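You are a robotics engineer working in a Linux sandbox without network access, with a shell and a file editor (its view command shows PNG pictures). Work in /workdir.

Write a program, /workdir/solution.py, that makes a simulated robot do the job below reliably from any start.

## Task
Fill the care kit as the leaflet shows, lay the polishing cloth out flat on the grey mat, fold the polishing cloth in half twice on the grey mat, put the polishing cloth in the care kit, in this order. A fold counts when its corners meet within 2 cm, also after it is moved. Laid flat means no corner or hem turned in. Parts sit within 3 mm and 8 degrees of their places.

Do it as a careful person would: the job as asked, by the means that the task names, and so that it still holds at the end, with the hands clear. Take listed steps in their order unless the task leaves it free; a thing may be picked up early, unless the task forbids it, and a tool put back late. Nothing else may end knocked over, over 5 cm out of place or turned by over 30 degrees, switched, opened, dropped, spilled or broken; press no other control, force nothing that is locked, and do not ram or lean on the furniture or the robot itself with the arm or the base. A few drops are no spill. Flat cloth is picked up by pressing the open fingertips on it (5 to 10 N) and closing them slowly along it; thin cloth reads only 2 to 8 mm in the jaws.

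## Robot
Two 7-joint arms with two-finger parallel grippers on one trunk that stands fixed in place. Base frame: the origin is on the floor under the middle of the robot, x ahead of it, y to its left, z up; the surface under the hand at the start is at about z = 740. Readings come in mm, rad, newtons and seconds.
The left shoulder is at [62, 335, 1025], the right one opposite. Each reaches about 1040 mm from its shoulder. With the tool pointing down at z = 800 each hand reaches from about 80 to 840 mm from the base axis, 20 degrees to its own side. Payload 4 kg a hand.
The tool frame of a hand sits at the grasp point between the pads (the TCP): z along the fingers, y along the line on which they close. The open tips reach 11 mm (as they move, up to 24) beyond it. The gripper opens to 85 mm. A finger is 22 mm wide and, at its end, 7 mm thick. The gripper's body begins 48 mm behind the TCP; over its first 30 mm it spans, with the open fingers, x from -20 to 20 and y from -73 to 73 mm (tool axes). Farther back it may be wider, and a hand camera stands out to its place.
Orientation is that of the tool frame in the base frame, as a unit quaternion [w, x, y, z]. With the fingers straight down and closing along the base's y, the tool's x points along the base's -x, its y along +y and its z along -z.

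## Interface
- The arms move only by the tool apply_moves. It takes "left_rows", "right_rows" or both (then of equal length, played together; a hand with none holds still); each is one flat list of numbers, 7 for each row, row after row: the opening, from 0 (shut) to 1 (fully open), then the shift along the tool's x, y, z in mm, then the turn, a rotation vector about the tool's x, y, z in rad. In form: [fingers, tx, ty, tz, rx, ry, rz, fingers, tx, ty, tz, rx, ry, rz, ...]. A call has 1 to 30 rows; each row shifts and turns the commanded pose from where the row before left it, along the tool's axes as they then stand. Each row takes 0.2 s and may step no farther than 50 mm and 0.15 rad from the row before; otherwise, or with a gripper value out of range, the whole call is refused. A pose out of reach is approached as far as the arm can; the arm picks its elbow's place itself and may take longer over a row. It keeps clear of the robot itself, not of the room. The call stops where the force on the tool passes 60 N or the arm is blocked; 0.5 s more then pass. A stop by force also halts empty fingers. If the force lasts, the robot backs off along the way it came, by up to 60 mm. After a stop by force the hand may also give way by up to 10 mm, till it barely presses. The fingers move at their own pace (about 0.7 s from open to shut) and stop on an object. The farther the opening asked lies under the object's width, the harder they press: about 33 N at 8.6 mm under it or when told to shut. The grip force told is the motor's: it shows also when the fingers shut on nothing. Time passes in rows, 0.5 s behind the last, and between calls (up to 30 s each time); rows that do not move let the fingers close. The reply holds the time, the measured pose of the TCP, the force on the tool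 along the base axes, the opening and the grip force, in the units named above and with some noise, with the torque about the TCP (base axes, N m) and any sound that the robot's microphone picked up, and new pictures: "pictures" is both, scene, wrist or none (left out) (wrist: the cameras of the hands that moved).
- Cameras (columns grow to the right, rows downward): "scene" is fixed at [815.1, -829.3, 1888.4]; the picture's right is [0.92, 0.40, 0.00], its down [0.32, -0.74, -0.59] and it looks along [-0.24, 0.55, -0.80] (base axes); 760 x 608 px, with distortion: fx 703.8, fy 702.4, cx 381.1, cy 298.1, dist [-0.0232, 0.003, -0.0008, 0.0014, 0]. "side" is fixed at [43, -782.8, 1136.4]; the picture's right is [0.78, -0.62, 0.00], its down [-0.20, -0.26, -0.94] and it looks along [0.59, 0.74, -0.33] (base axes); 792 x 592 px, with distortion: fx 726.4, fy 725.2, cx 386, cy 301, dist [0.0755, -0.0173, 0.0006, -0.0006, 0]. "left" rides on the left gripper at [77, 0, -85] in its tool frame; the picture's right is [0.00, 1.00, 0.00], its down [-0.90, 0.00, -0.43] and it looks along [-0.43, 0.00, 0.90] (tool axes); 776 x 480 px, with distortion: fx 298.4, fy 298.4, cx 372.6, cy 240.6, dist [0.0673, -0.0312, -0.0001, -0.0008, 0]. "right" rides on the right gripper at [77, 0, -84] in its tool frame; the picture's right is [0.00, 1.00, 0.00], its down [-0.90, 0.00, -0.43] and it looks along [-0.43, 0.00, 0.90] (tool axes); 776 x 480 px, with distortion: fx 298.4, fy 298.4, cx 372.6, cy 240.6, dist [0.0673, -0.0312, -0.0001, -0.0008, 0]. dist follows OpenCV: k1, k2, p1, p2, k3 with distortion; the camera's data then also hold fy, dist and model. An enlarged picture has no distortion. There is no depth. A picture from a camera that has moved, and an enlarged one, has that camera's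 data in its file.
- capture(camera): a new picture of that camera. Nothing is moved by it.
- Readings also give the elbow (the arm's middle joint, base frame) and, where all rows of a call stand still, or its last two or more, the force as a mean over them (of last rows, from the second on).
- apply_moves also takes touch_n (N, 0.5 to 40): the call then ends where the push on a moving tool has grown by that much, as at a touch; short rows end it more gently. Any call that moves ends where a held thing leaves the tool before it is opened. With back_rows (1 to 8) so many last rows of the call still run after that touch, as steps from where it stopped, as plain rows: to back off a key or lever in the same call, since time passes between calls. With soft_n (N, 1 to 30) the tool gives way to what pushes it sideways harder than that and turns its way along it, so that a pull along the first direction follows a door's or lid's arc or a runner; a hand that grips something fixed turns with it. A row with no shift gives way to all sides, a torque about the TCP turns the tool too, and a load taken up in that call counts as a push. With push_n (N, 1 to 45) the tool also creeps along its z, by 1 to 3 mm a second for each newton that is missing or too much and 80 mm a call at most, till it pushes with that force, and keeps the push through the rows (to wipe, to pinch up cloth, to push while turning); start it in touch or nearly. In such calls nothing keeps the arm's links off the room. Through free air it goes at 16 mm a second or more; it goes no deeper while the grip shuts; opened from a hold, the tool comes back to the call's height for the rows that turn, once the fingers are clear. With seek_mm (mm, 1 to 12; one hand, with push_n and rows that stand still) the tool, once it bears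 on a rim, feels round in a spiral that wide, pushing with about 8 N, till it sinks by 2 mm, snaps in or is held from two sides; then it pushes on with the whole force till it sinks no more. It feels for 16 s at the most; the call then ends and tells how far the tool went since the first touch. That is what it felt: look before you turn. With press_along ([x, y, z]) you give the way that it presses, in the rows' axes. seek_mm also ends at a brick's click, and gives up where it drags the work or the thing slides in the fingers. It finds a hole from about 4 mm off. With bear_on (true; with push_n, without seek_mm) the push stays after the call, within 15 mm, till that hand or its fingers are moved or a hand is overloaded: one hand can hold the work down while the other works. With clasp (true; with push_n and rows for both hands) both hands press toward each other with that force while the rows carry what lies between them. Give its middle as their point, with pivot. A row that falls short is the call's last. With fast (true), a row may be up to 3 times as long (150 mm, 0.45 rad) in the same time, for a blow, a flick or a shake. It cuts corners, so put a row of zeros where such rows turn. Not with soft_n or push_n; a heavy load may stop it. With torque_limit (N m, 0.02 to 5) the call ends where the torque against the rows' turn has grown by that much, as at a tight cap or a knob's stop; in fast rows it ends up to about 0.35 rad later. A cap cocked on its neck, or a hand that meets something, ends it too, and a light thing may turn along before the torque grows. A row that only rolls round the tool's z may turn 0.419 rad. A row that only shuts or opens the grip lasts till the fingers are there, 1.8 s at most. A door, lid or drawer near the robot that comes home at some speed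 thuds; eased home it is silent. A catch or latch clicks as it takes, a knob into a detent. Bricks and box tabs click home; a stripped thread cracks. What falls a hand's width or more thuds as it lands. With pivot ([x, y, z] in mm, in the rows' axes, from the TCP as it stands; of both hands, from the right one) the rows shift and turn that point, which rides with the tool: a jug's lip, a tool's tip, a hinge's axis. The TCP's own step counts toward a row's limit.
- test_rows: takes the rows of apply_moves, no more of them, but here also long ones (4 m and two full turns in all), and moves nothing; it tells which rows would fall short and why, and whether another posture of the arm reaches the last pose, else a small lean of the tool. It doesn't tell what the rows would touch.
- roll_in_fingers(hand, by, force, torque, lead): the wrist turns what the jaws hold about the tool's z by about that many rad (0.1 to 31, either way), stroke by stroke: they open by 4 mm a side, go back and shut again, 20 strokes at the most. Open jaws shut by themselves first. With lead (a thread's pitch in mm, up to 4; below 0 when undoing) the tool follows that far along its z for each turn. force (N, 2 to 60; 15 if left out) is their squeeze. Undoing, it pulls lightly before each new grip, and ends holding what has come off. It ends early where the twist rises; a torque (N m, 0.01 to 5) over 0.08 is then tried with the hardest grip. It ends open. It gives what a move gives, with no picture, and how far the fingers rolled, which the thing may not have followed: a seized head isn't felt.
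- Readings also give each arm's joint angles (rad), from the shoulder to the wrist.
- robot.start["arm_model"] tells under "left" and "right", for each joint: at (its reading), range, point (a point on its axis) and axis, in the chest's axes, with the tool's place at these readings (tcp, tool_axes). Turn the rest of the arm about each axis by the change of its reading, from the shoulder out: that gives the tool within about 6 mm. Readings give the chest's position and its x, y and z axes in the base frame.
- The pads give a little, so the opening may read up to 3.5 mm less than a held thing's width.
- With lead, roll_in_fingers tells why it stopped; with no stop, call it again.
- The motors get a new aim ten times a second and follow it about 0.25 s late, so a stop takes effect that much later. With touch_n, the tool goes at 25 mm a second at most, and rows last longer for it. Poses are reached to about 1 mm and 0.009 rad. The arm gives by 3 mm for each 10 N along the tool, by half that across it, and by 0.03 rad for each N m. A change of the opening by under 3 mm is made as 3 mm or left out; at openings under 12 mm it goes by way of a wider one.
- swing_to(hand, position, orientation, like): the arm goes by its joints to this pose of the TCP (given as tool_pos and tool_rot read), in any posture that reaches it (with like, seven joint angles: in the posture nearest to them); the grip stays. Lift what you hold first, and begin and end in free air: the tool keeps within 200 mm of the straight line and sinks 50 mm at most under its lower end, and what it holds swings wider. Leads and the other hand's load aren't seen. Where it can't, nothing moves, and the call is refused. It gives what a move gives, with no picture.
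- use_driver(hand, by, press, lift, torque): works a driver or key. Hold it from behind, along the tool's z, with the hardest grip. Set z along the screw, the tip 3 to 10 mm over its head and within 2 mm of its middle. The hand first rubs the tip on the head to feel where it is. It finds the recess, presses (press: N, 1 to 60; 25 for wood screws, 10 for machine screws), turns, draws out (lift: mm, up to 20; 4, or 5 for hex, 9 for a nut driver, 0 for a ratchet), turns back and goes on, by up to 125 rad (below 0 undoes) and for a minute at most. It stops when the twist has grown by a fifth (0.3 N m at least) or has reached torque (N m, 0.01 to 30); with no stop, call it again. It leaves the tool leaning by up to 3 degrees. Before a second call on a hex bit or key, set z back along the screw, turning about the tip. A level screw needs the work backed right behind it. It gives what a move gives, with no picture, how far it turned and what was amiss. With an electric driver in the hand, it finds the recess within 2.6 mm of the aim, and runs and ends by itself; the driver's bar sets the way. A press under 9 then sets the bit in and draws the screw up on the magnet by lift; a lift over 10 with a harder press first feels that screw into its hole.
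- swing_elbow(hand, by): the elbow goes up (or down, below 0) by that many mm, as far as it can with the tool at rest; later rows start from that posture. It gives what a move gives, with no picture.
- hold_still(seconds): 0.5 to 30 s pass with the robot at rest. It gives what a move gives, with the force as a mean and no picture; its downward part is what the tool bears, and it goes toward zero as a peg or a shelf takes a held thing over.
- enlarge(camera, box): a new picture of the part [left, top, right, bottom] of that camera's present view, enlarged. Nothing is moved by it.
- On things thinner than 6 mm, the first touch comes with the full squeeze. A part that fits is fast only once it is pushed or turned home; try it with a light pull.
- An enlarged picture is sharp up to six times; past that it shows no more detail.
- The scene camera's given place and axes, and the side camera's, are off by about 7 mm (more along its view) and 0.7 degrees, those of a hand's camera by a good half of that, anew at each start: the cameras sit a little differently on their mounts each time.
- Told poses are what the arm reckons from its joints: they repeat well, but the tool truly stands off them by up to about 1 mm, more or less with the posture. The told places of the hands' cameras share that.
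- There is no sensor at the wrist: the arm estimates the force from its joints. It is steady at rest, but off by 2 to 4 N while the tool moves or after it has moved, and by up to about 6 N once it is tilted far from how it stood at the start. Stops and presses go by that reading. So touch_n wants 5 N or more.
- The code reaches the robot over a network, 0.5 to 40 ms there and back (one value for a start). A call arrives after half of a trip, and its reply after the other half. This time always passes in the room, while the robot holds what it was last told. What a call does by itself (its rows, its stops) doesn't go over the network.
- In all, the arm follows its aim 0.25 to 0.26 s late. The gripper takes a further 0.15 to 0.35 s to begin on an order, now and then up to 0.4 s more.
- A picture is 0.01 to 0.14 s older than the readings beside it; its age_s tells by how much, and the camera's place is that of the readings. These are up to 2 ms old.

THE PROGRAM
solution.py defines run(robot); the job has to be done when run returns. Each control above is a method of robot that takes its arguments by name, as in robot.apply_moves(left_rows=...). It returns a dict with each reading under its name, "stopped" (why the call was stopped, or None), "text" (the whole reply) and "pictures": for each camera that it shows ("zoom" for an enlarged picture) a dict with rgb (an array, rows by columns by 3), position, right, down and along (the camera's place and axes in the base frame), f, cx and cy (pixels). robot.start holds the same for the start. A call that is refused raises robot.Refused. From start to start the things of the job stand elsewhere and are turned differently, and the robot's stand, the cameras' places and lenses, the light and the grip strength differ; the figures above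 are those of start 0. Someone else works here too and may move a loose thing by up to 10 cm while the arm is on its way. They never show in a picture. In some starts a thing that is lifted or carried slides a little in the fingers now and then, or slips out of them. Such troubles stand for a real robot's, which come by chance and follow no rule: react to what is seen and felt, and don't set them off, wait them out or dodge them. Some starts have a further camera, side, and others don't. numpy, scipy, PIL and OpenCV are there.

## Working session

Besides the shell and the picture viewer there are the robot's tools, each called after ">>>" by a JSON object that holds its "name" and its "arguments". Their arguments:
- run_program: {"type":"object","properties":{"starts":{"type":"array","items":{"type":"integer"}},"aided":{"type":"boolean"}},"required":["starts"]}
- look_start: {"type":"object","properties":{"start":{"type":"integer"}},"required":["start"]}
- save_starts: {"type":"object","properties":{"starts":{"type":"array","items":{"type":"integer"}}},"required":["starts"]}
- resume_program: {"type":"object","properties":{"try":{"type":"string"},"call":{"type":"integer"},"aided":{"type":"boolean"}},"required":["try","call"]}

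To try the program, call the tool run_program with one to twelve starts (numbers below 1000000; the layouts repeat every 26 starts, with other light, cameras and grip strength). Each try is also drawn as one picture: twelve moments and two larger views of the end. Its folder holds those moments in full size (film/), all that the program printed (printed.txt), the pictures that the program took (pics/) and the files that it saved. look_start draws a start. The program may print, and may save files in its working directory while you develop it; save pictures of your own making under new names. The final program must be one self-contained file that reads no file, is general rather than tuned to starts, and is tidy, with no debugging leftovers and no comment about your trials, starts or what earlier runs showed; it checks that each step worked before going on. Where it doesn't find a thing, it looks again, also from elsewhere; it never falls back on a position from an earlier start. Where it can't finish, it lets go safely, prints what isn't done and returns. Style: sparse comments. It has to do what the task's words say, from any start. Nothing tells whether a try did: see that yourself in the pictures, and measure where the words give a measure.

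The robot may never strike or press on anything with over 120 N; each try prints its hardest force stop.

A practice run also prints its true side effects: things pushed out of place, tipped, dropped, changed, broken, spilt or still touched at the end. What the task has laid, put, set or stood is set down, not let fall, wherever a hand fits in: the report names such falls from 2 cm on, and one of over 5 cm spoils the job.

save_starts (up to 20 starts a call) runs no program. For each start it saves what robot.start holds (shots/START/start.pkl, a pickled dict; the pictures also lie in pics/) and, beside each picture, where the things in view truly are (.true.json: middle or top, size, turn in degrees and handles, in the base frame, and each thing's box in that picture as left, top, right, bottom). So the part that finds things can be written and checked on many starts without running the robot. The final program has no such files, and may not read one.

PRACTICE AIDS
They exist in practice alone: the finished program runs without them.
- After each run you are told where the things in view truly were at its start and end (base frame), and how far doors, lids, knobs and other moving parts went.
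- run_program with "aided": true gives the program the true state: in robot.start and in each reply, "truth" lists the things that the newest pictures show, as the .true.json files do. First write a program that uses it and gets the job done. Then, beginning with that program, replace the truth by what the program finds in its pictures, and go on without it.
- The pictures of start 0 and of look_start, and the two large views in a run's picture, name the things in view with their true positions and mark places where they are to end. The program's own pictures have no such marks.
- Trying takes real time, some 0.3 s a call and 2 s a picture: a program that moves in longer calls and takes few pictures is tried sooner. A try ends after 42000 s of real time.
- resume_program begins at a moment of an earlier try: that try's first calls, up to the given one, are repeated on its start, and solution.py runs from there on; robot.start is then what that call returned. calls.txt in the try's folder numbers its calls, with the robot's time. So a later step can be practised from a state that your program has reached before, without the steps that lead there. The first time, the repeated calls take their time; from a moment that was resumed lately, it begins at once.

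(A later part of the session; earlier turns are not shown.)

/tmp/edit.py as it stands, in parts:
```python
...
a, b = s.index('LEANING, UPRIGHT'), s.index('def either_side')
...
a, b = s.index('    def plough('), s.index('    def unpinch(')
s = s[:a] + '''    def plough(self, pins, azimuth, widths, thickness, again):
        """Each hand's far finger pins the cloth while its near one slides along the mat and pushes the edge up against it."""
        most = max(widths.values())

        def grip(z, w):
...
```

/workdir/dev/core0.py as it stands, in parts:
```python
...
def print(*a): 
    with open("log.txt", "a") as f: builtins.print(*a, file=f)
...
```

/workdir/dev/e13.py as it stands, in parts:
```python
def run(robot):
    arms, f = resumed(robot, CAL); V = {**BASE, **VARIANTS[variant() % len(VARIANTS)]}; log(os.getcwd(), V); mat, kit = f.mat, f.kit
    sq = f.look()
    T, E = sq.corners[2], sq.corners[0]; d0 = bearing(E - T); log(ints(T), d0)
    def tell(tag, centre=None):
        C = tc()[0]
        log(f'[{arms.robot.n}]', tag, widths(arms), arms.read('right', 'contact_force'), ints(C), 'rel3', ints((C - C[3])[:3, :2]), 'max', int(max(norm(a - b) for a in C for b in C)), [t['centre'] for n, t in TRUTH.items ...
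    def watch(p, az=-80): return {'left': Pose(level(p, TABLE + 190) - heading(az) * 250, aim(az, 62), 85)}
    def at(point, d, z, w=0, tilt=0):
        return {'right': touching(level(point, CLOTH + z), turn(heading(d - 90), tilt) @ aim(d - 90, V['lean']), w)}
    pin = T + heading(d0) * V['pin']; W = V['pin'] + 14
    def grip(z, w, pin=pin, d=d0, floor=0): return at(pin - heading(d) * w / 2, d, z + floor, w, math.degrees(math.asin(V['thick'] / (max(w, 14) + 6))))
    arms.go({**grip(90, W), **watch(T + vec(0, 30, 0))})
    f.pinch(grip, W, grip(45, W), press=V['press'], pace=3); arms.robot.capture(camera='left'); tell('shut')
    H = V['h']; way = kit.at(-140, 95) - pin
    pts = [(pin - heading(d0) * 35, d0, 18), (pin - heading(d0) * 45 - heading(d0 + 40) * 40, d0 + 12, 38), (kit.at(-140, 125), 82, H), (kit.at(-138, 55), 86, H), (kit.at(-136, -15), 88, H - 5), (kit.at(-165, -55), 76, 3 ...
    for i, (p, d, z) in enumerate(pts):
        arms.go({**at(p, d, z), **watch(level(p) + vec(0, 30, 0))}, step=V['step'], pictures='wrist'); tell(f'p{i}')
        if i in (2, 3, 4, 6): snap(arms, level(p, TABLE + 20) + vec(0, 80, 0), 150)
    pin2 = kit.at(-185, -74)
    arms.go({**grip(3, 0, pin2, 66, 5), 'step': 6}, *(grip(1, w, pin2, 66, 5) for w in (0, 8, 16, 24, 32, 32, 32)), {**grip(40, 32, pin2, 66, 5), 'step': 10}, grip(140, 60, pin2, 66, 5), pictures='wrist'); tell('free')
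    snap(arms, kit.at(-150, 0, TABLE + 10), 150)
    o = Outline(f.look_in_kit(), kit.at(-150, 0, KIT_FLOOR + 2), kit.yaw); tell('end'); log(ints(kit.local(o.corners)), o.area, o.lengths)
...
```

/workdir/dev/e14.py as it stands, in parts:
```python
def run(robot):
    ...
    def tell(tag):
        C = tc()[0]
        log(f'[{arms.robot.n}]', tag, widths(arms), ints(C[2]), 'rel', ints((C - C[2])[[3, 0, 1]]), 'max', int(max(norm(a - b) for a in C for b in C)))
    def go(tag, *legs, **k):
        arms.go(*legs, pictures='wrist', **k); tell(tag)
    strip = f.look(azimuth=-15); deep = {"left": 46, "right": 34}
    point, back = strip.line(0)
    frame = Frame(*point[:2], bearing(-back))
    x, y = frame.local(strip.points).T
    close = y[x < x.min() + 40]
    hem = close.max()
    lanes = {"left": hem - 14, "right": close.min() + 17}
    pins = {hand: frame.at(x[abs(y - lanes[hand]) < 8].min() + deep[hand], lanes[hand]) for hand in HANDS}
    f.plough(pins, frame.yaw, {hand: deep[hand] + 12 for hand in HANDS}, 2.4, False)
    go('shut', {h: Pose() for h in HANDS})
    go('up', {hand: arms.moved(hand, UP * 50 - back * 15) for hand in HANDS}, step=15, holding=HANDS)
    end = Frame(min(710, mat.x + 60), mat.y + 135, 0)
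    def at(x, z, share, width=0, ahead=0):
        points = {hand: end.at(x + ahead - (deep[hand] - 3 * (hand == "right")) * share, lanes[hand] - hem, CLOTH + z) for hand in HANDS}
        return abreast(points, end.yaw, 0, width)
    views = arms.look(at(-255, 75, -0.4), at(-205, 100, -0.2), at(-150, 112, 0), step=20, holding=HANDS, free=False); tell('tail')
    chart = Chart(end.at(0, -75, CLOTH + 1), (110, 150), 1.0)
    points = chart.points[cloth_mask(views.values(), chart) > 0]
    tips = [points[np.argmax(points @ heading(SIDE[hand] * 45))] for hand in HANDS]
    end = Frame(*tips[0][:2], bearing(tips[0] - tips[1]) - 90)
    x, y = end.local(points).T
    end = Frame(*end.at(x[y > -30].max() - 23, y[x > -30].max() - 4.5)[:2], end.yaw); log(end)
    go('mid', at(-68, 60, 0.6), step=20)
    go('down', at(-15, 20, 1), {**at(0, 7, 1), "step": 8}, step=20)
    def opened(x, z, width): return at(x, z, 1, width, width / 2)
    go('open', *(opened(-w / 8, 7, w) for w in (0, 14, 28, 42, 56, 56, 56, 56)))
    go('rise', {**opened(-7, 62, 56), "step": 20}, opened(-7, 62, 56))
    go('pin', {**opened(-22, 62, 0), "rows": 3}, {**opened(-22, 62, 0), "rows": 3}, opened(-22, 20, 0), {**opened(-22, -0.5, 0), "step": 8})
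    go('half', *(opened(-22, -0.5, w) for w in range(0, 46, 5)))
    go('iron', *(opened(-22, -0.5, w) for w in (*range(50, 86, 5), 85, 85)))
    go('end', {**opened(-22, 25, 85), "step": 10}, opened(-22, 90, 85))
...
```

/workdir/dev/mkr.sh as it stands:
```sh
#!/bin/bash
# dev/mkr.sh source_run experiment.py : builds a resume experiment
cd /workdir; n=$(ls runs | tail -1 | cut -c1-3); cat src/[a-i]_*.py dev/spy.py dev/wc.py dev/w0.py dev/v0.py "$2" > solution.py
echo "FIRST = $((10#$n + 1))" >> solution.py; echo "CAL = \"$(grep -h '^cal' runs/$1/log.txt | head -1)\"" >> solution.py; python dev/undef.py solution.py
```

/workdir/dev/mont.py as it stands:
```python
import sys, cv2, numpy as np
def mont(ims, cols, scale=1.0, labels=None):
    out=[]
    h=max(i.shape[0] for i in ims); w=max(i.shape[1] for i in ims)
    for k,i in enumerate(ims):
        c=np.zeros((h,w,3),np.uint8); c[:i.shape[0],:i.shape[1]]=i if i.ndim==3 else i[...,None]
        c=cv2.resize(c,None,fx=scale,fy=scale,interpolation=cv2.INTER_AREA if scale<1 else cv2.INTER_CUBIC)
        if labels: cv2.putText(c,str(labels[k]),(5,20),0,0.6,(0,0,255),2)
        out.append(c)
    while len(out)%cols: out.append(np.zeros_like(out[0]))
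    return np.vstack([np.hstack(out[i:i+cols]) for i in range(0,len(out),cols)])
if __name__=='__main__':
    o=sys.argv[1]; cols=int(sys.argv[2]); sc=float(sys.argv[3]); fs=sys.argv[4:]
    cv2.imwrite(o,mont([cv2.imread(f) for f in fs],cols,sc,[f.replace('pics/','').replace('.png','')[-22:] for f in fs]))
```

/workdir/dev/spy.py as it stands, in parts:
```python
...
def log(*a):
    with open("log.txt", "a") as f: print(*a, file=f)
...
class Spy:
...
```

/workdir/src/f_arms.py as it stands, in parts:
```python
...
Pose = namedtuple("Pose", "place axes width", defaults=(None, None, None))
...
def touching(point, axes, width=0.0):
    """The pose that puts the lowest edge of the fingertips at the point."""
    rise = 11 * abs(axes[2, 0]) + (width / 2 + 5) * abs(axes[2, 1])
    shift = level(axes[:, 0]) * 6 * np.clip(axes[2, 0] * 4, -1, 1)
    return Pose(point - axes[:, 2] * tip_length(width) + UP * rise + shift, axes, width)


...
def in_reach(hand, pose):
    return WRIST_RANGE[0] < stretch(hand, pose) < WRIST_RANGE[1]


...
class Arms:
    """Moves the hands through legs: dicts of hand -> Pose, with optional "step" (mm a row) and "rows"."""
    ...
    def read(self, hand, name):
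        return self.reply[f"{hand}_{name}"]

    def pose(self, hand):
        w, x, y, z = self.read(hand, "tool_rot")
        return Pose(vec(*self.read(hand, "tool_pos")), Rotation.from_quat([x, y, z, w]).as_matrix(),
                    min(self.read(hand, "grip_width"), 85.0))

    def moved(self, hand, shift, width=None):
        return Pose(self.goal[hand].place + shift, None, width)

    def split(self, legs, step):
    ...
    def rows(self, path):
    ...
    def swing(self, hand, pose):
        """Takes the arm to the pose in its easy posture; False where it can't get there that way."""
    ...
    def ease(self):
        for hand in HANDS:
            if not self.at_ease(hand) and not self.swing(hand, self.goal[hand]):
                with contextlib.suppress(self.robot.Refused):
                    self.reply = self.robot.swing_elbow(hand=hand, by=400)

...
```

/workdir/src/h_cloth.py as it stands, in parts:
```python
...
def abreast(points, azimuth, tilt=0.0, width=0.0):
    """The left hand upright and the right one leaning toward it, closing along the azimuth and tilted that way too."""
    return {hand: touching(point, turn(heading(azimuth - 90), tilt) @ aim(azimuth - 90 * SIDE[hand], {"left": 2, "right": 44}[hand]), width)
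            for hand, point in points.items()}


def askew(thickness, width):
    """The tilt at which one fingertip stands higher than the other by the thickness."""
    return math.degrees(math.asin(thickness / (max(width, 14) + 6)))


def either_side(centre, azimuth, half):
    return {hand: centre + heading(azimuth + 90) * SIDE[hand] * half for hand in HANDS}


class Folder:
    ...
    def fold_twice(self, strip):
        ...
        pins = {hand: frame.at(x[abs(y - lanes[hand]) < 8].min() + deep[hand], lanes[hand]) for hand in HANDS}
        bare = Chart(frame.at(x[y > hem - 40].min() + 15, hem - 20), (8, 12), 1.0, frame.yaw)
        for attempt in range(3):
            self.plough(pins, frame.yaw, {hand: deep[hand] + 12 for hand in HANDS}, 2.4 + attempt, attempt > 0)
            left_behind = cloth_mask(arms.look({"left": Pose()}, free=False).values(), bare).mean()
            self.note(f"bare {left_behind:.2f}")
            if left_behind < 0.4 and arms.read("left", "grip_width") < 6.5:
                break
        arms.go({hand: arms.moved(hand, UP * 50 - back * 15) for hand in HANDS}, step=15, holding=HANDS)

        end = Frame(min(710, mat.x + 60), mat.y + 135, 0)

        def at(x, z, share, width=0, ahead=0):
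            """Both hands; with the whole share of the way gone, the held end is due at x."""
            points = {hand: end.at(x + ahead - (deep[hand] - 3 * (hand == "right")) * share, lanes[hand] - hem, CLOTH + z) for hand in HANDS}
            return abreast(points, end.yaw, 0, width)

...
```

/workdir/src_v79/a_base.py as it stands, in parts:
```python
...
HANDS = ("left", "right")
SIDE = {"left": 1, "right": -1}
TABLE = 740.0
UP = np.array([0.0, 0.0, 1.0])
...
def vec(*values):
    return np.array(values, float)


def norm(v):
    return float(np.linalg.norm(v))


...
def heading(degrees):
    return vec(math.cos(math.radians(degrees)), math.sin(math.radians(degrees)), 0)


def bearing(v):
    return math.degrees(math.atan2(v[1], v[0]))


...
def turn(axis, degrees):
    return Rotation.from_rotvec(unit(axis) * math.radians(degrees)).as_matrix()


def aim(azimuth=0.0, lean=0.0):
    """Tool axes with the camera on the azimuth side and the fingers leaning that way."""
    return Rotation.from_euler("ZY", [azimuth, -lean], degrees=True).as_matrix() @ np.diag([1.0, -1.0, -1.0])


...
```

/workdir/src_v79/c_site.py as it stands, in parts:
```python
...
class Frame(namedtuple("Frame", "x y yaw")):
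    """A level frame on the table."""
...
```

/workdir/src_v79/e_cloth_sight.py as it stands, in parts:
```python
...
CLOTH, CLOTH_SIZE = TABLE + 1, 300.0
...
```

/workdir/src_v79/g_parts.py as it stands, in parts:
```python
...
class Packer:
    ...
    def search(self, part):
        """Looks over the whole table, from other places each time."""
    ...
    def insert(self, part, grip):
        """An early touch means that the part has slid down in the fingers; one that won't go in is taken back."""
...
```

```bash
cd /workdir; cat runs/083_start527/log.txt | cut -c1-200; ls runs/083_start527/pics | grep png | tr '\n' ' '; python - <<'E'
import cv2, glob, sys
sys.path.insert(0,'dev')
from mont import mont
fs=sorted(glob.glob('runs/083_start527/pics/*_right.png'))[-11:]
ims=[cv2.imread(f)[0:400,170:620] for f in fs]
cv2.imwrite('/tmp/a.png',mont(ims,4,1.1,[f[-13:-4] for f in fs]))
E
```

```text
cal [565, -61, 0] [565.0, -60.0, 740.0] {'left': array([ 5.9, -2.4, -4.8,  0.9,  0.5,  0.3]), 'right': array([-1. , -0.3, -1.6, -1. ,  0.5, -1.8])}
/workdir/runs/083_start527 {}
  [1] see A=0.487 L=[298, 146, 301, 147] tips=[94, 91, 94, 90] T [[406, 90], [405, 89], [702, 33], [700, 29]] open=0.51 top=750 max=302
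   pinch 58 l=4.8/4 r=6.5/2
[4] shut l=4.8/4 r=6.5/2 [702, 33, 741] rel [[-7, 2, 3], [-255, 47, 2], [-254, 49, -1]] max 259
[5] up l=3.6/2 r=2.4/21 [702, 33, 741] rel [[-7, 2, 3], [-238, 44, 49], [-237, 47, 48]] max 246
[6] tail l=3.6/2 r=2.4/21 [626, 69, 741] rel [[-7, 1, 3], [-152, 6, 114], [-152, 9, 112]] max 190
Frame(x=np.float64(600.5103445900302), y=np.float64(65.43051888735005), yaw=0.397880961834602)
[7] mid l=3.6/2 r=2.4/21 [626, 69, 741] rel [[-7, 1, 3], [-122, -5, 62], [-122, -3, 60]] max 136
[8] down l=3.6/2 r=2.4/20 [625, 69, 741] rel [[-7, 2, 3], [-73, -5, 8], [-73, -2, 6]] max 73
[9] open l=55.9/0 r=56.4/0 [625, 70, 741] rel [[-6, 1, 3], [-47, -6, 23], [-59, -5, 15]] max 61
[10] rise l=55.9/0 r=56.4/0 [625, 70, 741] rel [[-7, 1, 3], [-46, -7, 24], [-59, -5, 15]] max 61
[11] pin l=0.0/16 r=0.0/16 [625, 70, 741] rel [[-7, 2, 3], [-47, -6, 23], [-59, -5, 15]] max 61
[12] half l=45.2/0 r=41.1/0 [625, 71, 741] rel [[-7, 2, 3], [-22, -6, 17], [-32, -7, 20]] max 38
[13] iron l=85.2/1 r=85.2/0 [625, 72, 741] rel [[-6, 3, 2], [-11, -4, 5], [-12, -8, 7]] max 16
[14] end l=84.8/0 r=85.2/0 [625, 72, 741] rel [[-6, 4, 2], [-12, -4, 6], [-12, -8, 9]] max 17
042_left.png 042_right.png 044_left.png 044_right.png 048_left.png 048_right.png 049_left.png 049_right.png 051_left.png 051_right.png 052_left.png 052_right.png 053_left.png 053_right.png 055_left.png 055_right.png 056_left.png 056_right.png 057_left.png 057_right.png 058_left.png 058_right.png 060_left.png 060_right.png 061_left.png 061_right.png 
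```

View /tmp/a.png

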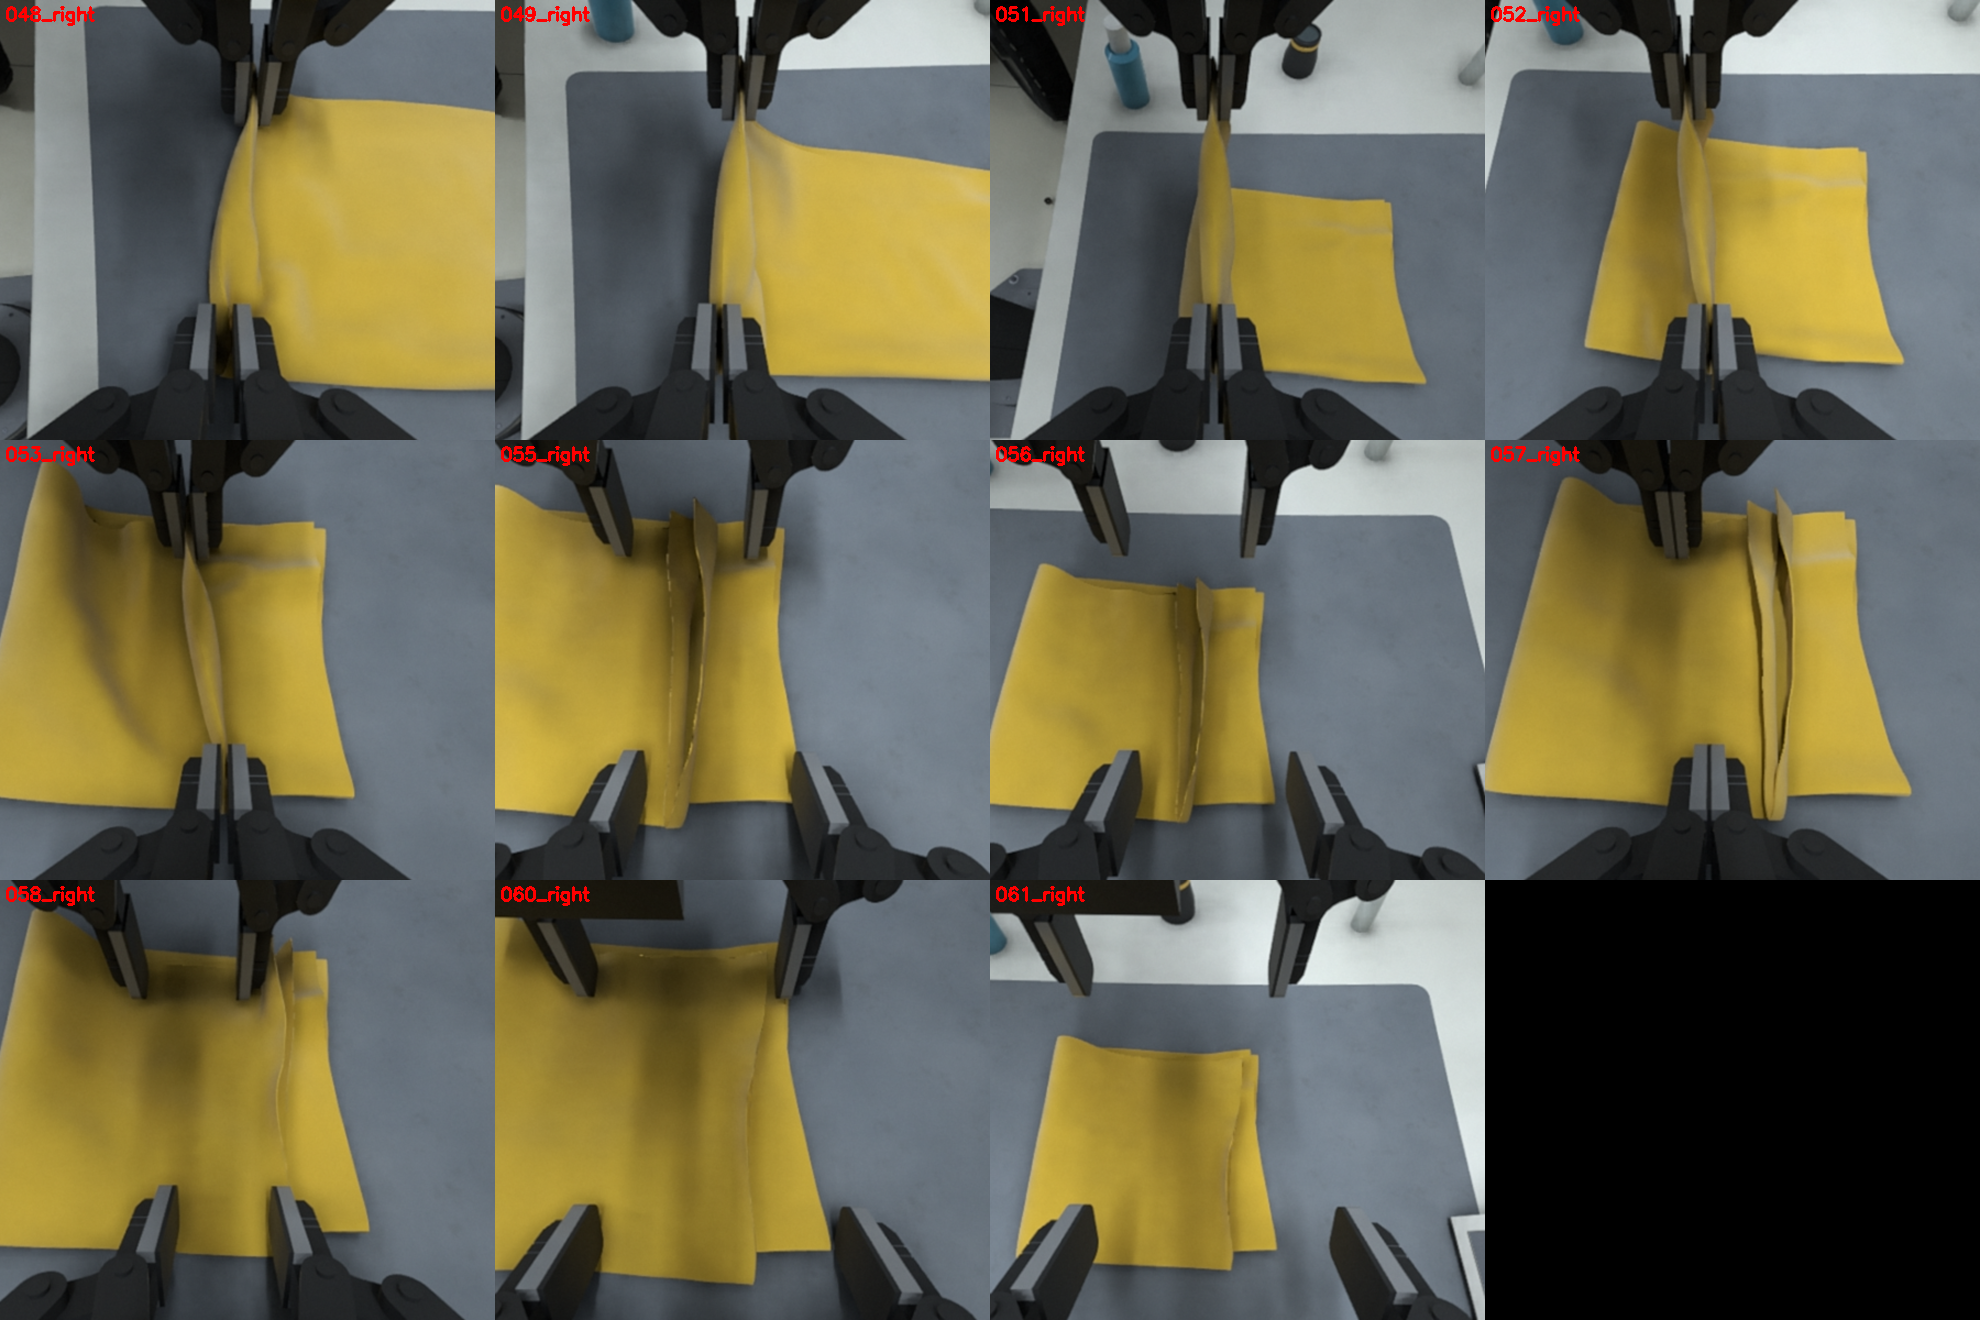

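```bash
cd /workdir; for r in runs/06[4-9]* runs/07* runs/081*; do if grep -q "ironed" $r/log.txt 2>/dev/null; then echo -n "${r:5} "; python - $r <<'E'
import sys,re,numpy as np
L=open(sys.argv[1]+'/log.txt').read().split('\n')
out=[]
for l in L:
    t=l.strip().split(' ')[0]
    if t in('bare','tail','ironed'):
        m=re.search(r'\[\[[-\d., \[\]]*\]\]', l); C=np.array(eval(m[0]),float)
        w=re.search(r'l=\S+ r=\S+',l)[0]
        if t=='ironed':
            o=np.argsort(C[:,2]); C=C[o]; out.append(''.join(f'({a:3.0f},{b:3.0f},{c:2.0f})' for a,b,c in (C-C[0])[1:])+f" max={max(np.linalg.norm(a-b) for a in C[:,:2] for b in C[:,:2]):.0f}"); break
        else: out.append(w)
print(' | '.join(out[-3:]))
E
fi; done
```

```text
071_start497 l=2.3/31 r=7.2/16 | l=2.3/31 r=6.8/14 | (  0,  7, 1)(-10,  0, 2)(  0, -5, 3) max=12
071_start498 l=1.9/21 r=7.6/7 | l=1.6/20 r=7.6/7 | ( -1,-36, 0)( -6,-22, 2)(-186, 66, 3) max=211
071_start499 l=2.0/29 r=4.9/4 | l=2.0/28 r=2.9/29 | (  4,  4, 1)( -1, -9, 3)(  7,  1, 9) max=14
071_start500 l=1.6/39 r=3.1/9 | l=1.2/39 r=3.1/9 | ( -9, -2, 1)(  2, -8, 1)(  4, -2, 9) max=13
071_start501 l=1.9/26 r=3.1/26 | l=1.9/26 r=3.1/26 | ( 16,  3, 1)(  9,  0, 2)( -1, -7, 3) max=20
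071_start502 l=4.1/3 r=7.6/14 | l=1.3/32 r=7.1/13 | ( 10,-27, 0)( 42, 24, 1)(-129,109,10) max=194
071_start503 l=2.0/40 r=2.9/41 | l=2.0/41 r=2.9/41 | (  6, -4, 2)( 11,  3, 4)(  8, 11, 4) max=15
071_start504 l=1.6/42 r=2.9/42 | l=1.6/41 r=2.9/42 | ( -2,-10, 0)( -8, -5, 1)(-30, -5, 3) max=30
071_start505 l=1.5/25 r=7.3/12 | l=1.5/26 r=7.3/12 | ( 98,-18, 0)( 96,-31, 0)(111, 10, 1) max=111
071_start506 l=8.5/12 r=4.8/5 | l=8.2/12 r=2.7/24 | (  1, -9, 2)( -1, -4, 3)(-11, -8,18) max=14
071_start507 l=3.2/24 r=3.2/24 | l=3.2/24 r=3.2/24 | ( -2,  8, 1)(  8, 13, 3)(  2, -4, 3) max=18
072_start508 l=3.6/4 r=4.0/4 | l=2.1/30 r=2.5/30 | ( 12,-82, 1)(  1,  4, 2)(  5,-74,19) max=87
072_start509 l=2.2/43 r=2.9/43 | l=2.2/43 r=2.9/43 | ( -4, -2, 1)( -2,-13, 2)(  5, -6, 4) max=13
072_start510 l=2.0/35 r=3.2/7 | l=2.0/35 r=3.2/7 | ( -4,-11, 0)(  2, -8, 2)(  9, -9, 4) max=13
072_start511 l=4.8/5 r=2.9/28 | l=1.6/28 r=2.9/28 | ( -4,  0, 1)( -3, -5, 1)(  4,  3, 2) max=11
072_start512 l=2.0/41 r=4.4/7 | l=2.0/42 r=2.8/42 | ( -1, -7, 0)( -9, -2, 2)(  6, -2, 4) max=15
072_start513 l=2.8/29 r=3.2/4 | l=2.4/30 r=3.2/4 | (  2,-31, 1)(  9,-11, 1)( -7,-36, 1) max=37
072_start514 l=2.3/6 r=4.7/8 | l=2.3/5 r=4.4/6 | ( -1,  2, 1)(  4, -6, 1)( 10,  3, 4) max=11
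072_start515 l=3.9/3 r=3.6/21 | l=3.6/2 r=3.1/21 | (  7, -5, 1)( 12,  3, 2)(  8, -1, 3) max=12
074_start516 
075_start516 
081_start521 l=2.7/38 r=2.0/38 | l=2.7/38 r=2.0/38 | (-12, 18, 5)( 10,  3, 9)(  7, 15,11) max=27
081_start522 l=2.4/43 r=3.5/4 | l=2.4/43 r=1.6/43 | ( -2, -7, 3)( -3,  7, 3)( 25,-12,16) max=34
081_start524 l=4.1/3 r=1.7/27 | l=2.7/27 r=1.4/27 | ( -5,  9, 3)(-17,  8, 6)(-21,  7, 7) max=22
081_start527 l=4.8/3 r=4.4/2 | l=3.2/21 r=2.4/21 | ( -1, -9, 1)( -5,  3, 3)(-20, -7,11) max=21
081_start528 l=3.3/7 r=3.6/10 | l=3.3/8 r=3.6/9 | (  6, -5, 1)(  4, -7, 1)( -6,  3, 3) max=14
081_start534 l=3.2/22 r=7.2/8 | l=3.2/21 r=7.2/7 | (  6,  5, 1)( -5,  9, 1)(  3, -2, 2) max=14
```

```bash
cd /workdir; python - <<'E'
s=open('dev/e14.py').read()
a=s.index("    go('mid'")
s=s[:a].replace("arms.go(*legs, pictures='wrist', **k); tell(tag)","arms.go(*legs, **k, pictures='wrist') if tag in V['pics'] else (arms.go(*legs, **k), arms.robot.enlarge(camera='right', box=[170, 0, 620, 400])); tell(tag)")
s=s.replace("max() - 23,","max() + V['dx'],").replace("max() - 4.5)","max() + V['dy'])").replace("return abreast(points, end.yaw, 0, width)","return abreast(points, end.yaw, tilt, width)").replace("width=0, ahead=0):","width=0, ahead=0, tilt=0):")
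s=s.replace("    go('shut', {h: Pose() for h in HANDS})\n","    tell('shut')\n").replace("go('up', {hand: arms.moved(hand, UP * 50 - back * 15) for hand in HANDS}, step=15, holding=HANDS)","arms.go({hand: arms.moved(hand, UP * 50 - back * 15) for hand in HANDS}, step=15, holding=HANDS)")
s+='''    go('down', at(-68, 60, 0.6), at(-15, 20, 1), {**at(0, 7, 1), "step": 8}, step=20)
    def opened(x, z, width, lift=0): return at(x, z, 1, width, width / 2, askew(lift, width))
    if V['mode'] == 'pin':
        z, lift = V['z'], V['lift']
        go('open', *(opened(-w / 8, 7, w) for w in (0, 14, 28, 42, 56, 56, 56, 56)), {**opened(-7, 62, 56), "step": 20}, opened(-7, 62, 56))
        go('pin', {**opened(-22, 62, 0, lift), "rows": 3}, {**opened(-22, 62, 0, lift), "rows": 3}, opened(-22, 20, 0, lift), {**opened(-22, z, 0, lift), "step": 8})
        go('iron', *(opened(-22, z, w, lift) for w in (*range(0, 86, 5), 85, 85)))
        go('end', {**opened(-22, 25, 85), "step": 10}, opened(-22, 90, 85))
    else:
        go('open', *(opened(-w / 8, 7, w) for w in (0, 14, 28, 42, 56, 56, 56, 56)))
        go('iron', opened(-7, V['z'], 56), {**opened(60, V['z'], 56), 'step': 6})
        go('end', {**opened(60, 25, 56), "step": 10}, opened(0, 90, 85))
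BASE = dict(dx=-6, dy=-1, mode='pin', z=3, lift=5.5, pics=('end',))
VARIANTS = [{}, dict(mode='sweep', z=10)]
'''
open('dev/e15.py','w').write(s)
E
dev/mkr.sh 081_start527 dev/e15.py | tail -1
```

```text
NO ATTRIBUTE HALF 386
```

>>> {"name": "resume_program", "arguments": {"try": "081_start527", "call": 28, "aided": true}}

```text
start 527: the program ran to its end; ended at 129 s after 14 calls; force stops 0; side effects: none; picture: runs/084_start527/film.png
truly, at the start (base frame, mm): link tube middle [719.0, 203.0, 769.0], turned 174.0 degrees; cleaner bottle middle [400.0, 178.0, 776.0], turned 180.0 degrees; polish tin middle [541.0, 337.0, 754.0], turned -51.0 degrees; black loupe middle [557.0, 218.0, 757.0], turned 67.0 degrees; polishing cloth middle [546.0, -59.0, 748.0], its own corners [[426.0, -30.0, 741.0], [374.0, -103.0, 742.0], [635.0, -151.0, 741.0], [660.0, 88.0, 742.0]], 44% lying open; grey mat top [565.0, -60.0, 740.0], turned -90.0 degrees; care kit top [507.0, -382.0, 745.0], turned -90.0 degrees; care kit middle [545.0, -382.0, 753.0], turned -90.0 degrees; care kit leaflet middle [848.0, -254.0, 873.0], turned -87.0 degrees
truly, at the end (base frame, mm): link tube middle [719.0, 203.0, 769.0], turned 174.0 degrees; cleaner bottle middle [400.0, 178.0, 776.0], turned 180.0 degrees; polish tin middle [541.0, 337.0, 754.0], turned -51.0 degrees; black loupe middle [557.0, 218.0, 757.0], turned 67.0 degrees; polishing cloth middle [545.0, 0.0, 744.0], its own corners [[616.0, 67.0, 757.0], [610.0, 70.0, 753.0], [626.0, 70.0, 741.0], [621.0, 70.0, 744.0]], 27% lying open; grey mat top [565.0, -60.0, 740.0], turned -90.0 degrees; care kit top [507.0, -382.0, 745.0], turned -90.0 degrees; care kit leaflet middle [848.0, -254.0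, 873.0], turned -87.0 degrees; care kit middle [545.0, -382.0, 753.0], turned -90.0 degrees
```

>>> {"name": "resume_program", "arguments": {"try": "081_start527", "call": 28, "aided": true}}

```text
start 527: the program ran to its end; ended at 125 s after 12 calls; force stops 0; side effects: none; picture: runs/085_start527/film.png
truly, at the start (base frame, mm): link tube middle [719.0, 203.0, 769.0], turned 174.0 degrees; cleaner bottle middle [400.0, 178.0, 776.0], turned 180.0 degrees; polish tin middle [541.0, 337.0, 754.0], turned -51.0 degrees; black loupe middle [557.0, 218.0, 757.0], turned 67.0 degrees; polishing cloth middle [546.0, -59.0, 748.0], its own corners [[426.0, -30.0, 741.0], [374.0, -103.0, 742.0], [635.0, -151.0, 741.0], [660.0, 88.0, 742.0]], 44% lying open; grey mat top [565.0, -60.0, 740.0], turned -90.0 degrees; care kit top [507.0, -382.0, 745.0], turned -90.0 degrees; care kit middle [545.0, -382.0, 753.0], turned -90.0 degrees; care kit leaflet middle [848.0, -254.0, 873.0], turned -87.0 degrees
truly, at the end (base frame, mm): link tube middle [719.0, 203.0, 769.0], turned 174.0 degrees; cleaner bottle middle [400.0, 178.0, 776.0], turned 180.0 degrees; polish tin middle [541.0, 337.0, 754.0], turned -51.0 degrees; black loupe middle [557.0, 218.0, 757.0], turned 67.0 degrees; polishing cloth middle [548.0, -5.0, 744.0], its own corners [[625.0, 62.0, 752.0], [616.0, 60.0, 756.0], [627.0, 65.0, 741.0], [621.0, 67.0, 744.0]], 26% lying open; grey mat top [565.0, -60.0, 740.0], turned -90.0 degrees; care kit top [507.0, -382.0, 745.0], turned -90.0 degrees; care kit leaflet middle [848.0, -254.0, 873.0], turned -87.0 degrees; care kit middle [545.0, -382.0, 753.0], turned -90.0 degrees
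```

```bash
cd /workdir; for r in 084 085; do tail -n +2 runs/${r}_*/log.txt | cut -c1-200; done; python - <<'E'
import cv2, glob, sys
sys.path.insert(0,'dev')
from mont import mont
ims=[];L=[]
for r in ('084','085'):
    fs=sorted(glob.glob(f'runs/{r}_*/pics/*_zoom.png'))
    e=sorted(glob.glob(f'runs/{r}_*/pics/*_right.png'))[-1]
    ims+=[cv2.resize(cv2.imread(f),(450,400),interpolation=cv2.INTER_AREA) for f in fs]+[cv2.imread(e)[0:400,170:620]]; L+=[r+f[-13:-4] for f in fs+[e]]
cv2.imwrite('/tmp/a.png',mont(ims,5,0.85,L))
E
```

```text
/workdir/runs/084_start527 {'dx': -6, 'dy': -1, 'mode': 'pin', 'z': 3, 'lift': 5.5, 'pics': ('end',)}
  [1] see A=0.487 L=[298, 146, 301, 147] tips=[94, 91, 94, 90] T [[406, 90], [405, 89], [702, 33], [700, 29]] open=0.51 top=750 max=302
   pinch 58 l=5.3/5 r=7.1/9
[3] shut l=5.3/5 r=7.1/9 [702, 33, 741] rel [[-6, 0, 3], [-254, 47, 2], [-253, 49, -1]] max 258
[5] tail l=4.1/2 r=6.8/9 [626, 69, 741] rel [[-5, 0, 3], [-152, 7, 114], [-152, 9, 112]] max 190
Frame(x=np.float64(617.4810750941838), y=np.float64(69.33067832924752), yaw=0.7902365024291953)
[7] down l=4.1/2 r=6.8/9 [626, 70, 741] rel [[-5, -1, 3], [-57, -1, 9], [-56, 1, 6]] max 57
[9] open l=55.9/0 r=56.8/0 [626, 70, 741] rel [[-5, 0, 3], [-41, -2, 19], [-49, 1, 9]] max 49
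[11] pin l=0.0/17 r=0.0/17 [626, 70, 741] rel [[-4, 0, 3], [-42, -1, 17], [-48, 2, 8]] max 48
[13] iron l=85.2/0 r=85.2/0 [626, 70, 741] rel [[-5, 0, 3], [-10, -3, 16], [-16, 0, 12]] max 20
[14] end l=85.2/0 r=85.2/0 [626, 70, 741] rel [[-5, 0, 3], [-10, -3, 16], [-16, 0, 12]] max 20
/workdir/runs/085_start527 {'dx': -6, 'dy': -1, 'mode': 'sweep', 'z': 10, 'lift': 5.5, 'pics': ('end',)}
  [1] see A=0.487 L=[299, 146, 301, 146] tips=[95, 91, 95, 89] T [[406, 90], [405, 89], [702, 33], [700, 29]] open=0.51 top=750 max=302
   pinch 58 l=4.8/5 r=4.8/4
[3] shut l=4.8/5 r=4.8/4 [702, 33, 741] rel [[-6, 1, 3], [-254, 47, 2], [-253, 49, -1]] max 258
[5] tail l=4.1/2 r=2.7/21 [627, 65, 741] rel [[-6, 0, 3], [-153, 10, 114], [-153, 12, 112]] max 191
Frame(x=np.float64(618.4917540390774), y=np.float64(64.16658529068553), yaw=0.397880961834602)
[7] down l=3.6/2 r=2.7/21 [627, 65, 741] rel [[-6, 0, 3], [-56, -2, 10], [-56, 0, 8]] max 56
[9] open l=55.9/0 r=56.8/0 [627, 65, 741] rel [[-6, 1, 3], [-32, -2, 20], [-40, -3, 15]] max 42
[11] iron l=55.9/0 r=56.8/0 [627, 65, 741] rel [[-6, 2, 3], [-1, -3, 9], [-11, -5, 15]] max 19
[12] end l=85.2/0 r=85.2/0 [627, 65, 741] rel [[-6, 2, 3], [-2, -3, 11], [-11, -5, 15]] max 19
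```

View /tmp/a.png

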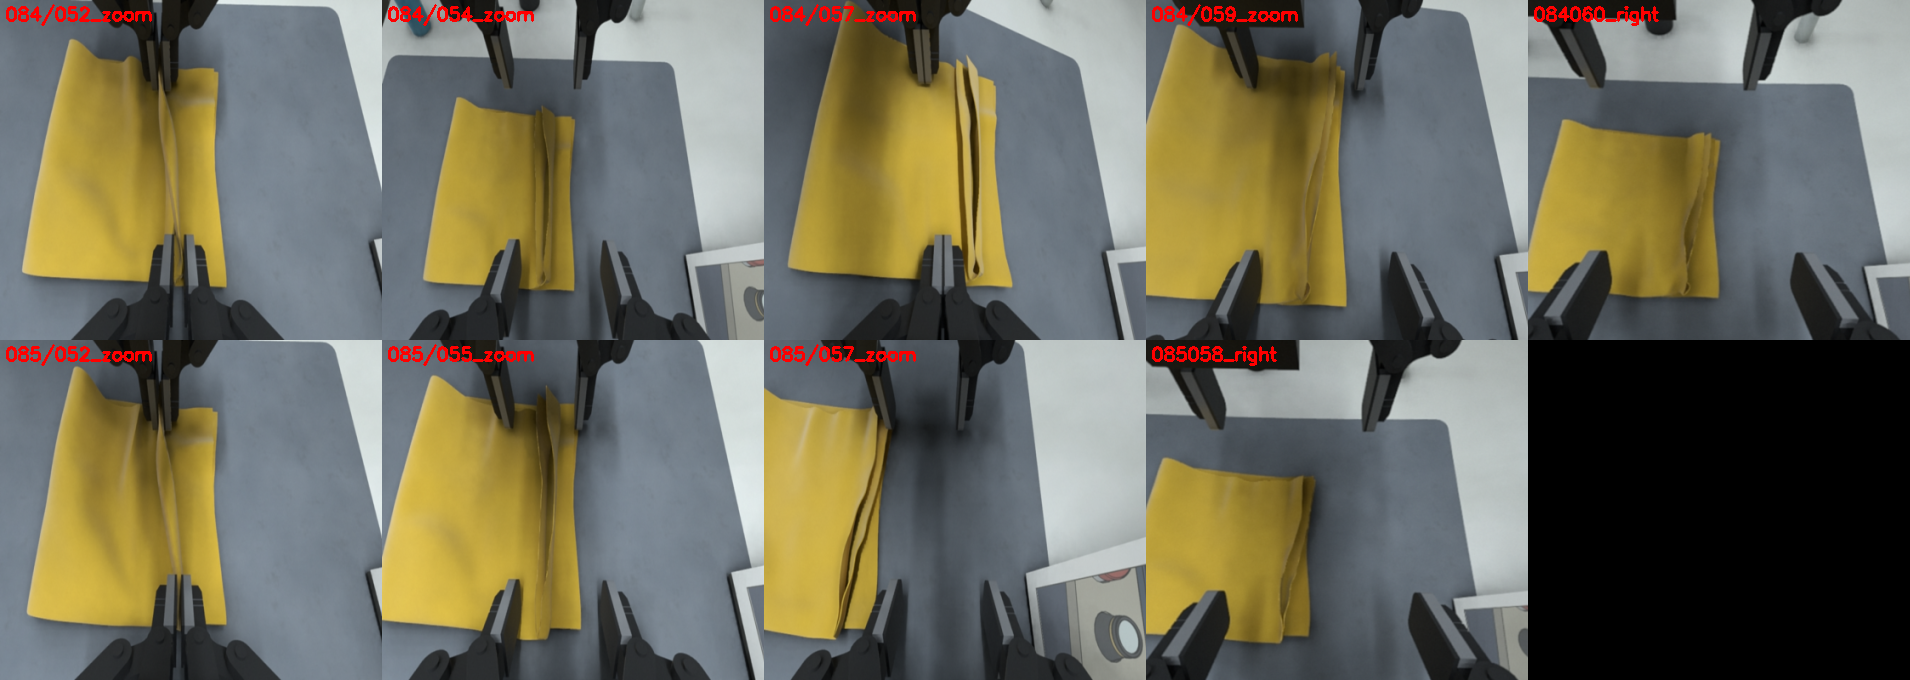

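```bash
cd /workdir; grep -n "def fold_once" -A 32 src_v71/h_cloth.py | grep -n "lean\|tilt"; cat > dev/p7.py <<'E'
def run(robot):
    robot = Spy(robot); arms = Arms(robot)
    high = {hand: Pose(vec(520, SIDE[hand] * 130, TABLE + 260), aim(0, 22), 85) for hand in HANDS}
    for hand in HANDS: arms.swing(hand, high[hand])
    arms.go(high); arms.ease()
    for mx, my in ((565,-60), (565,-10), (565,90), (615,-60), (615,-10), (615,40), (665,-10), (665,40), (665,90), (715,-10)):
        mat = Frame(mx, my, 0)
        for less, lt, rt, squeeze in ((22,32,42,0), (22,32,42,20), (14,32,42,0), (14,32,42,20), (8,32,42,0), (8,32,42,20), (0,32,42,20), (14,24,42,20), (8,24,42,20)):
            width = 42; way = vec(1, 0, 0)
            points = {"left": mat.at(-140 + squeeze, 0, CLOTH), "right": mat.at(132, 0, CLOTH)}
            half, drag = 137.5, np.interp(mat.x, (565, 615), (79, 70))
            end = mat.at(np.interp(mat.x, (565, 615), (-30, -43)), -10, CLOTH)
            tilts = {"left": (0, lt), "right": (np.interp(mat.y, (-60, 90), (25, 40)), rt)}
            def axes(hand, azimuth): return aim(azimuth, lean if hand == "right" else max(5, lean - less))
            def grip(z, w): return {hand: touching(points[hand] + UP * z, axes(hand, bearing(way)), w) for hand in HANDS}
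            def hang(back, z, share=1.0, opening=0):
                pts = either_side(end + heading(drag) * back + UP * z, drag, half); pts['left'] = pts['left'] + heading(drag - 90) * squeeze
                return {hand: touching(point, turn(heading(drag - 90), np.interp(share, (0, 1), tilts[hand])) @ axes(hand, drag - 90))._replace(width=opening) for hand, point in pts.items()}
            for lean in range(10, 46, 2):
                if all(in_reach("right", leg["right"]) for leg in (grip(100, width), hang(182, 150, 0))): break
            beside = {hand: pose._replace(place=pose.place + vec(0, SIDE[hand] * 100, 0)) for hand, pose in grip(140, width).items()}
            legs = [beside, grip(60, width), grip(0, width), grip(110, 0), hang(182, 150, 0), hang(160, 116, 0.1), hang(128, 106, 0.2), hang(68, 57, 0.55), hang(0, 4), hang(-34, 24, 1, 14), hang(-20, 120, 1, 14)]
            r = robot.robot.test_rows(**arms.rows(legs))
            log(mx, my, 'lean', lean, (less, lt, rt, squeeze), [l[:330] for l in r['text'].split('\n') if not l.startswith(("left_", "right_", "chest", "t:")) and l.strip()])
E
dev/mk.sh dev/p7.py | tail -1
```

```text
7:305-        lean = least_lean("left", points["left"] + UP * 100, bearing(way), 10)
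8:306-        leans = {"left": lean, "right": max(5, lean - 22)}
11:309-            return {hand: touching(points[hand] + UP * z, aim(bearing(way), leans[hand]), w) for hand in HANDS}
18:316-        tilts = {"left": (25, 42), "right": (0, 32)}
21:319-            return {hand: touching(point, turn(heading(drag - 90), np.interp(share, (0, 1), tilts[hand])) @ aim(drag + 90, leans[hand]))
NO ATTRIBUTE HALF 386
```

>>> {"name": "run_program", "arguments": {"starts": [521], "aided": true}}

```text
start 521: the program ran to its end; ended at 17 s after 93 calls; force stops 0; side effects: none; picture: runs/086_start521/film.png
truly, at the start (base frame, mm): link tube middle [662.0, 289.0, 769.0], turned 45.0 degrees; cleaner bottle middle [741.0, 307.0, 776.0], turned 0.0 degrees; polish tin middle [769.0, 427.0, 754.0], turned 79.0 degrees; black loupe middle [667.0, 229.0, 757.0], turned 131.0 degrees; polishing cloth middle [711.0, -27.0, 748.0], its own corners [[600.0, 24.0, 741.0], [531.0, -37.0, 748.0], [783.0, -134.0, 741.0], [853.0, 94.0, 741.0]], 44% lying open; grey mat top [715.0, -10.0, 740.0], turned -90.0 degrees; care kit top [657.0, -332.0, 745.0], turned -90.0 degrees; care kit middle [695.0, -332.0, 753.0], turned -90.0 degrees
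truly, at the end (base frame, mm): link tube middle [662.0, 289.0, 769.0], turned 45.0 degrees; cleaner bottle middle [741.0, 307.0, 776.0], turned 0.0 degrees; polish tin middle [769.0, 427.0, 754.0], turned 79.0 degrees; black loupe middle [667.0, 229.0, 757.0], turned 131.0 degrees; polishing cloth middle [711.0, -27.0, 748.0], its own corners [[600.0, 24.0, 741.0], [531.0, -37.0, 748.0], [783.0, -134.0, 741.0], [853.0, 94.0, 741.0]], 44% lying open; grey mat top [715.0, -10.0, 740.0], turned -90.0 degrees; care kit top [657.0, -332.0, 745.0], turned -90.0 degrees; care kit middle [695.0, -332.0, 753.0], turned -90.0 degrees
```

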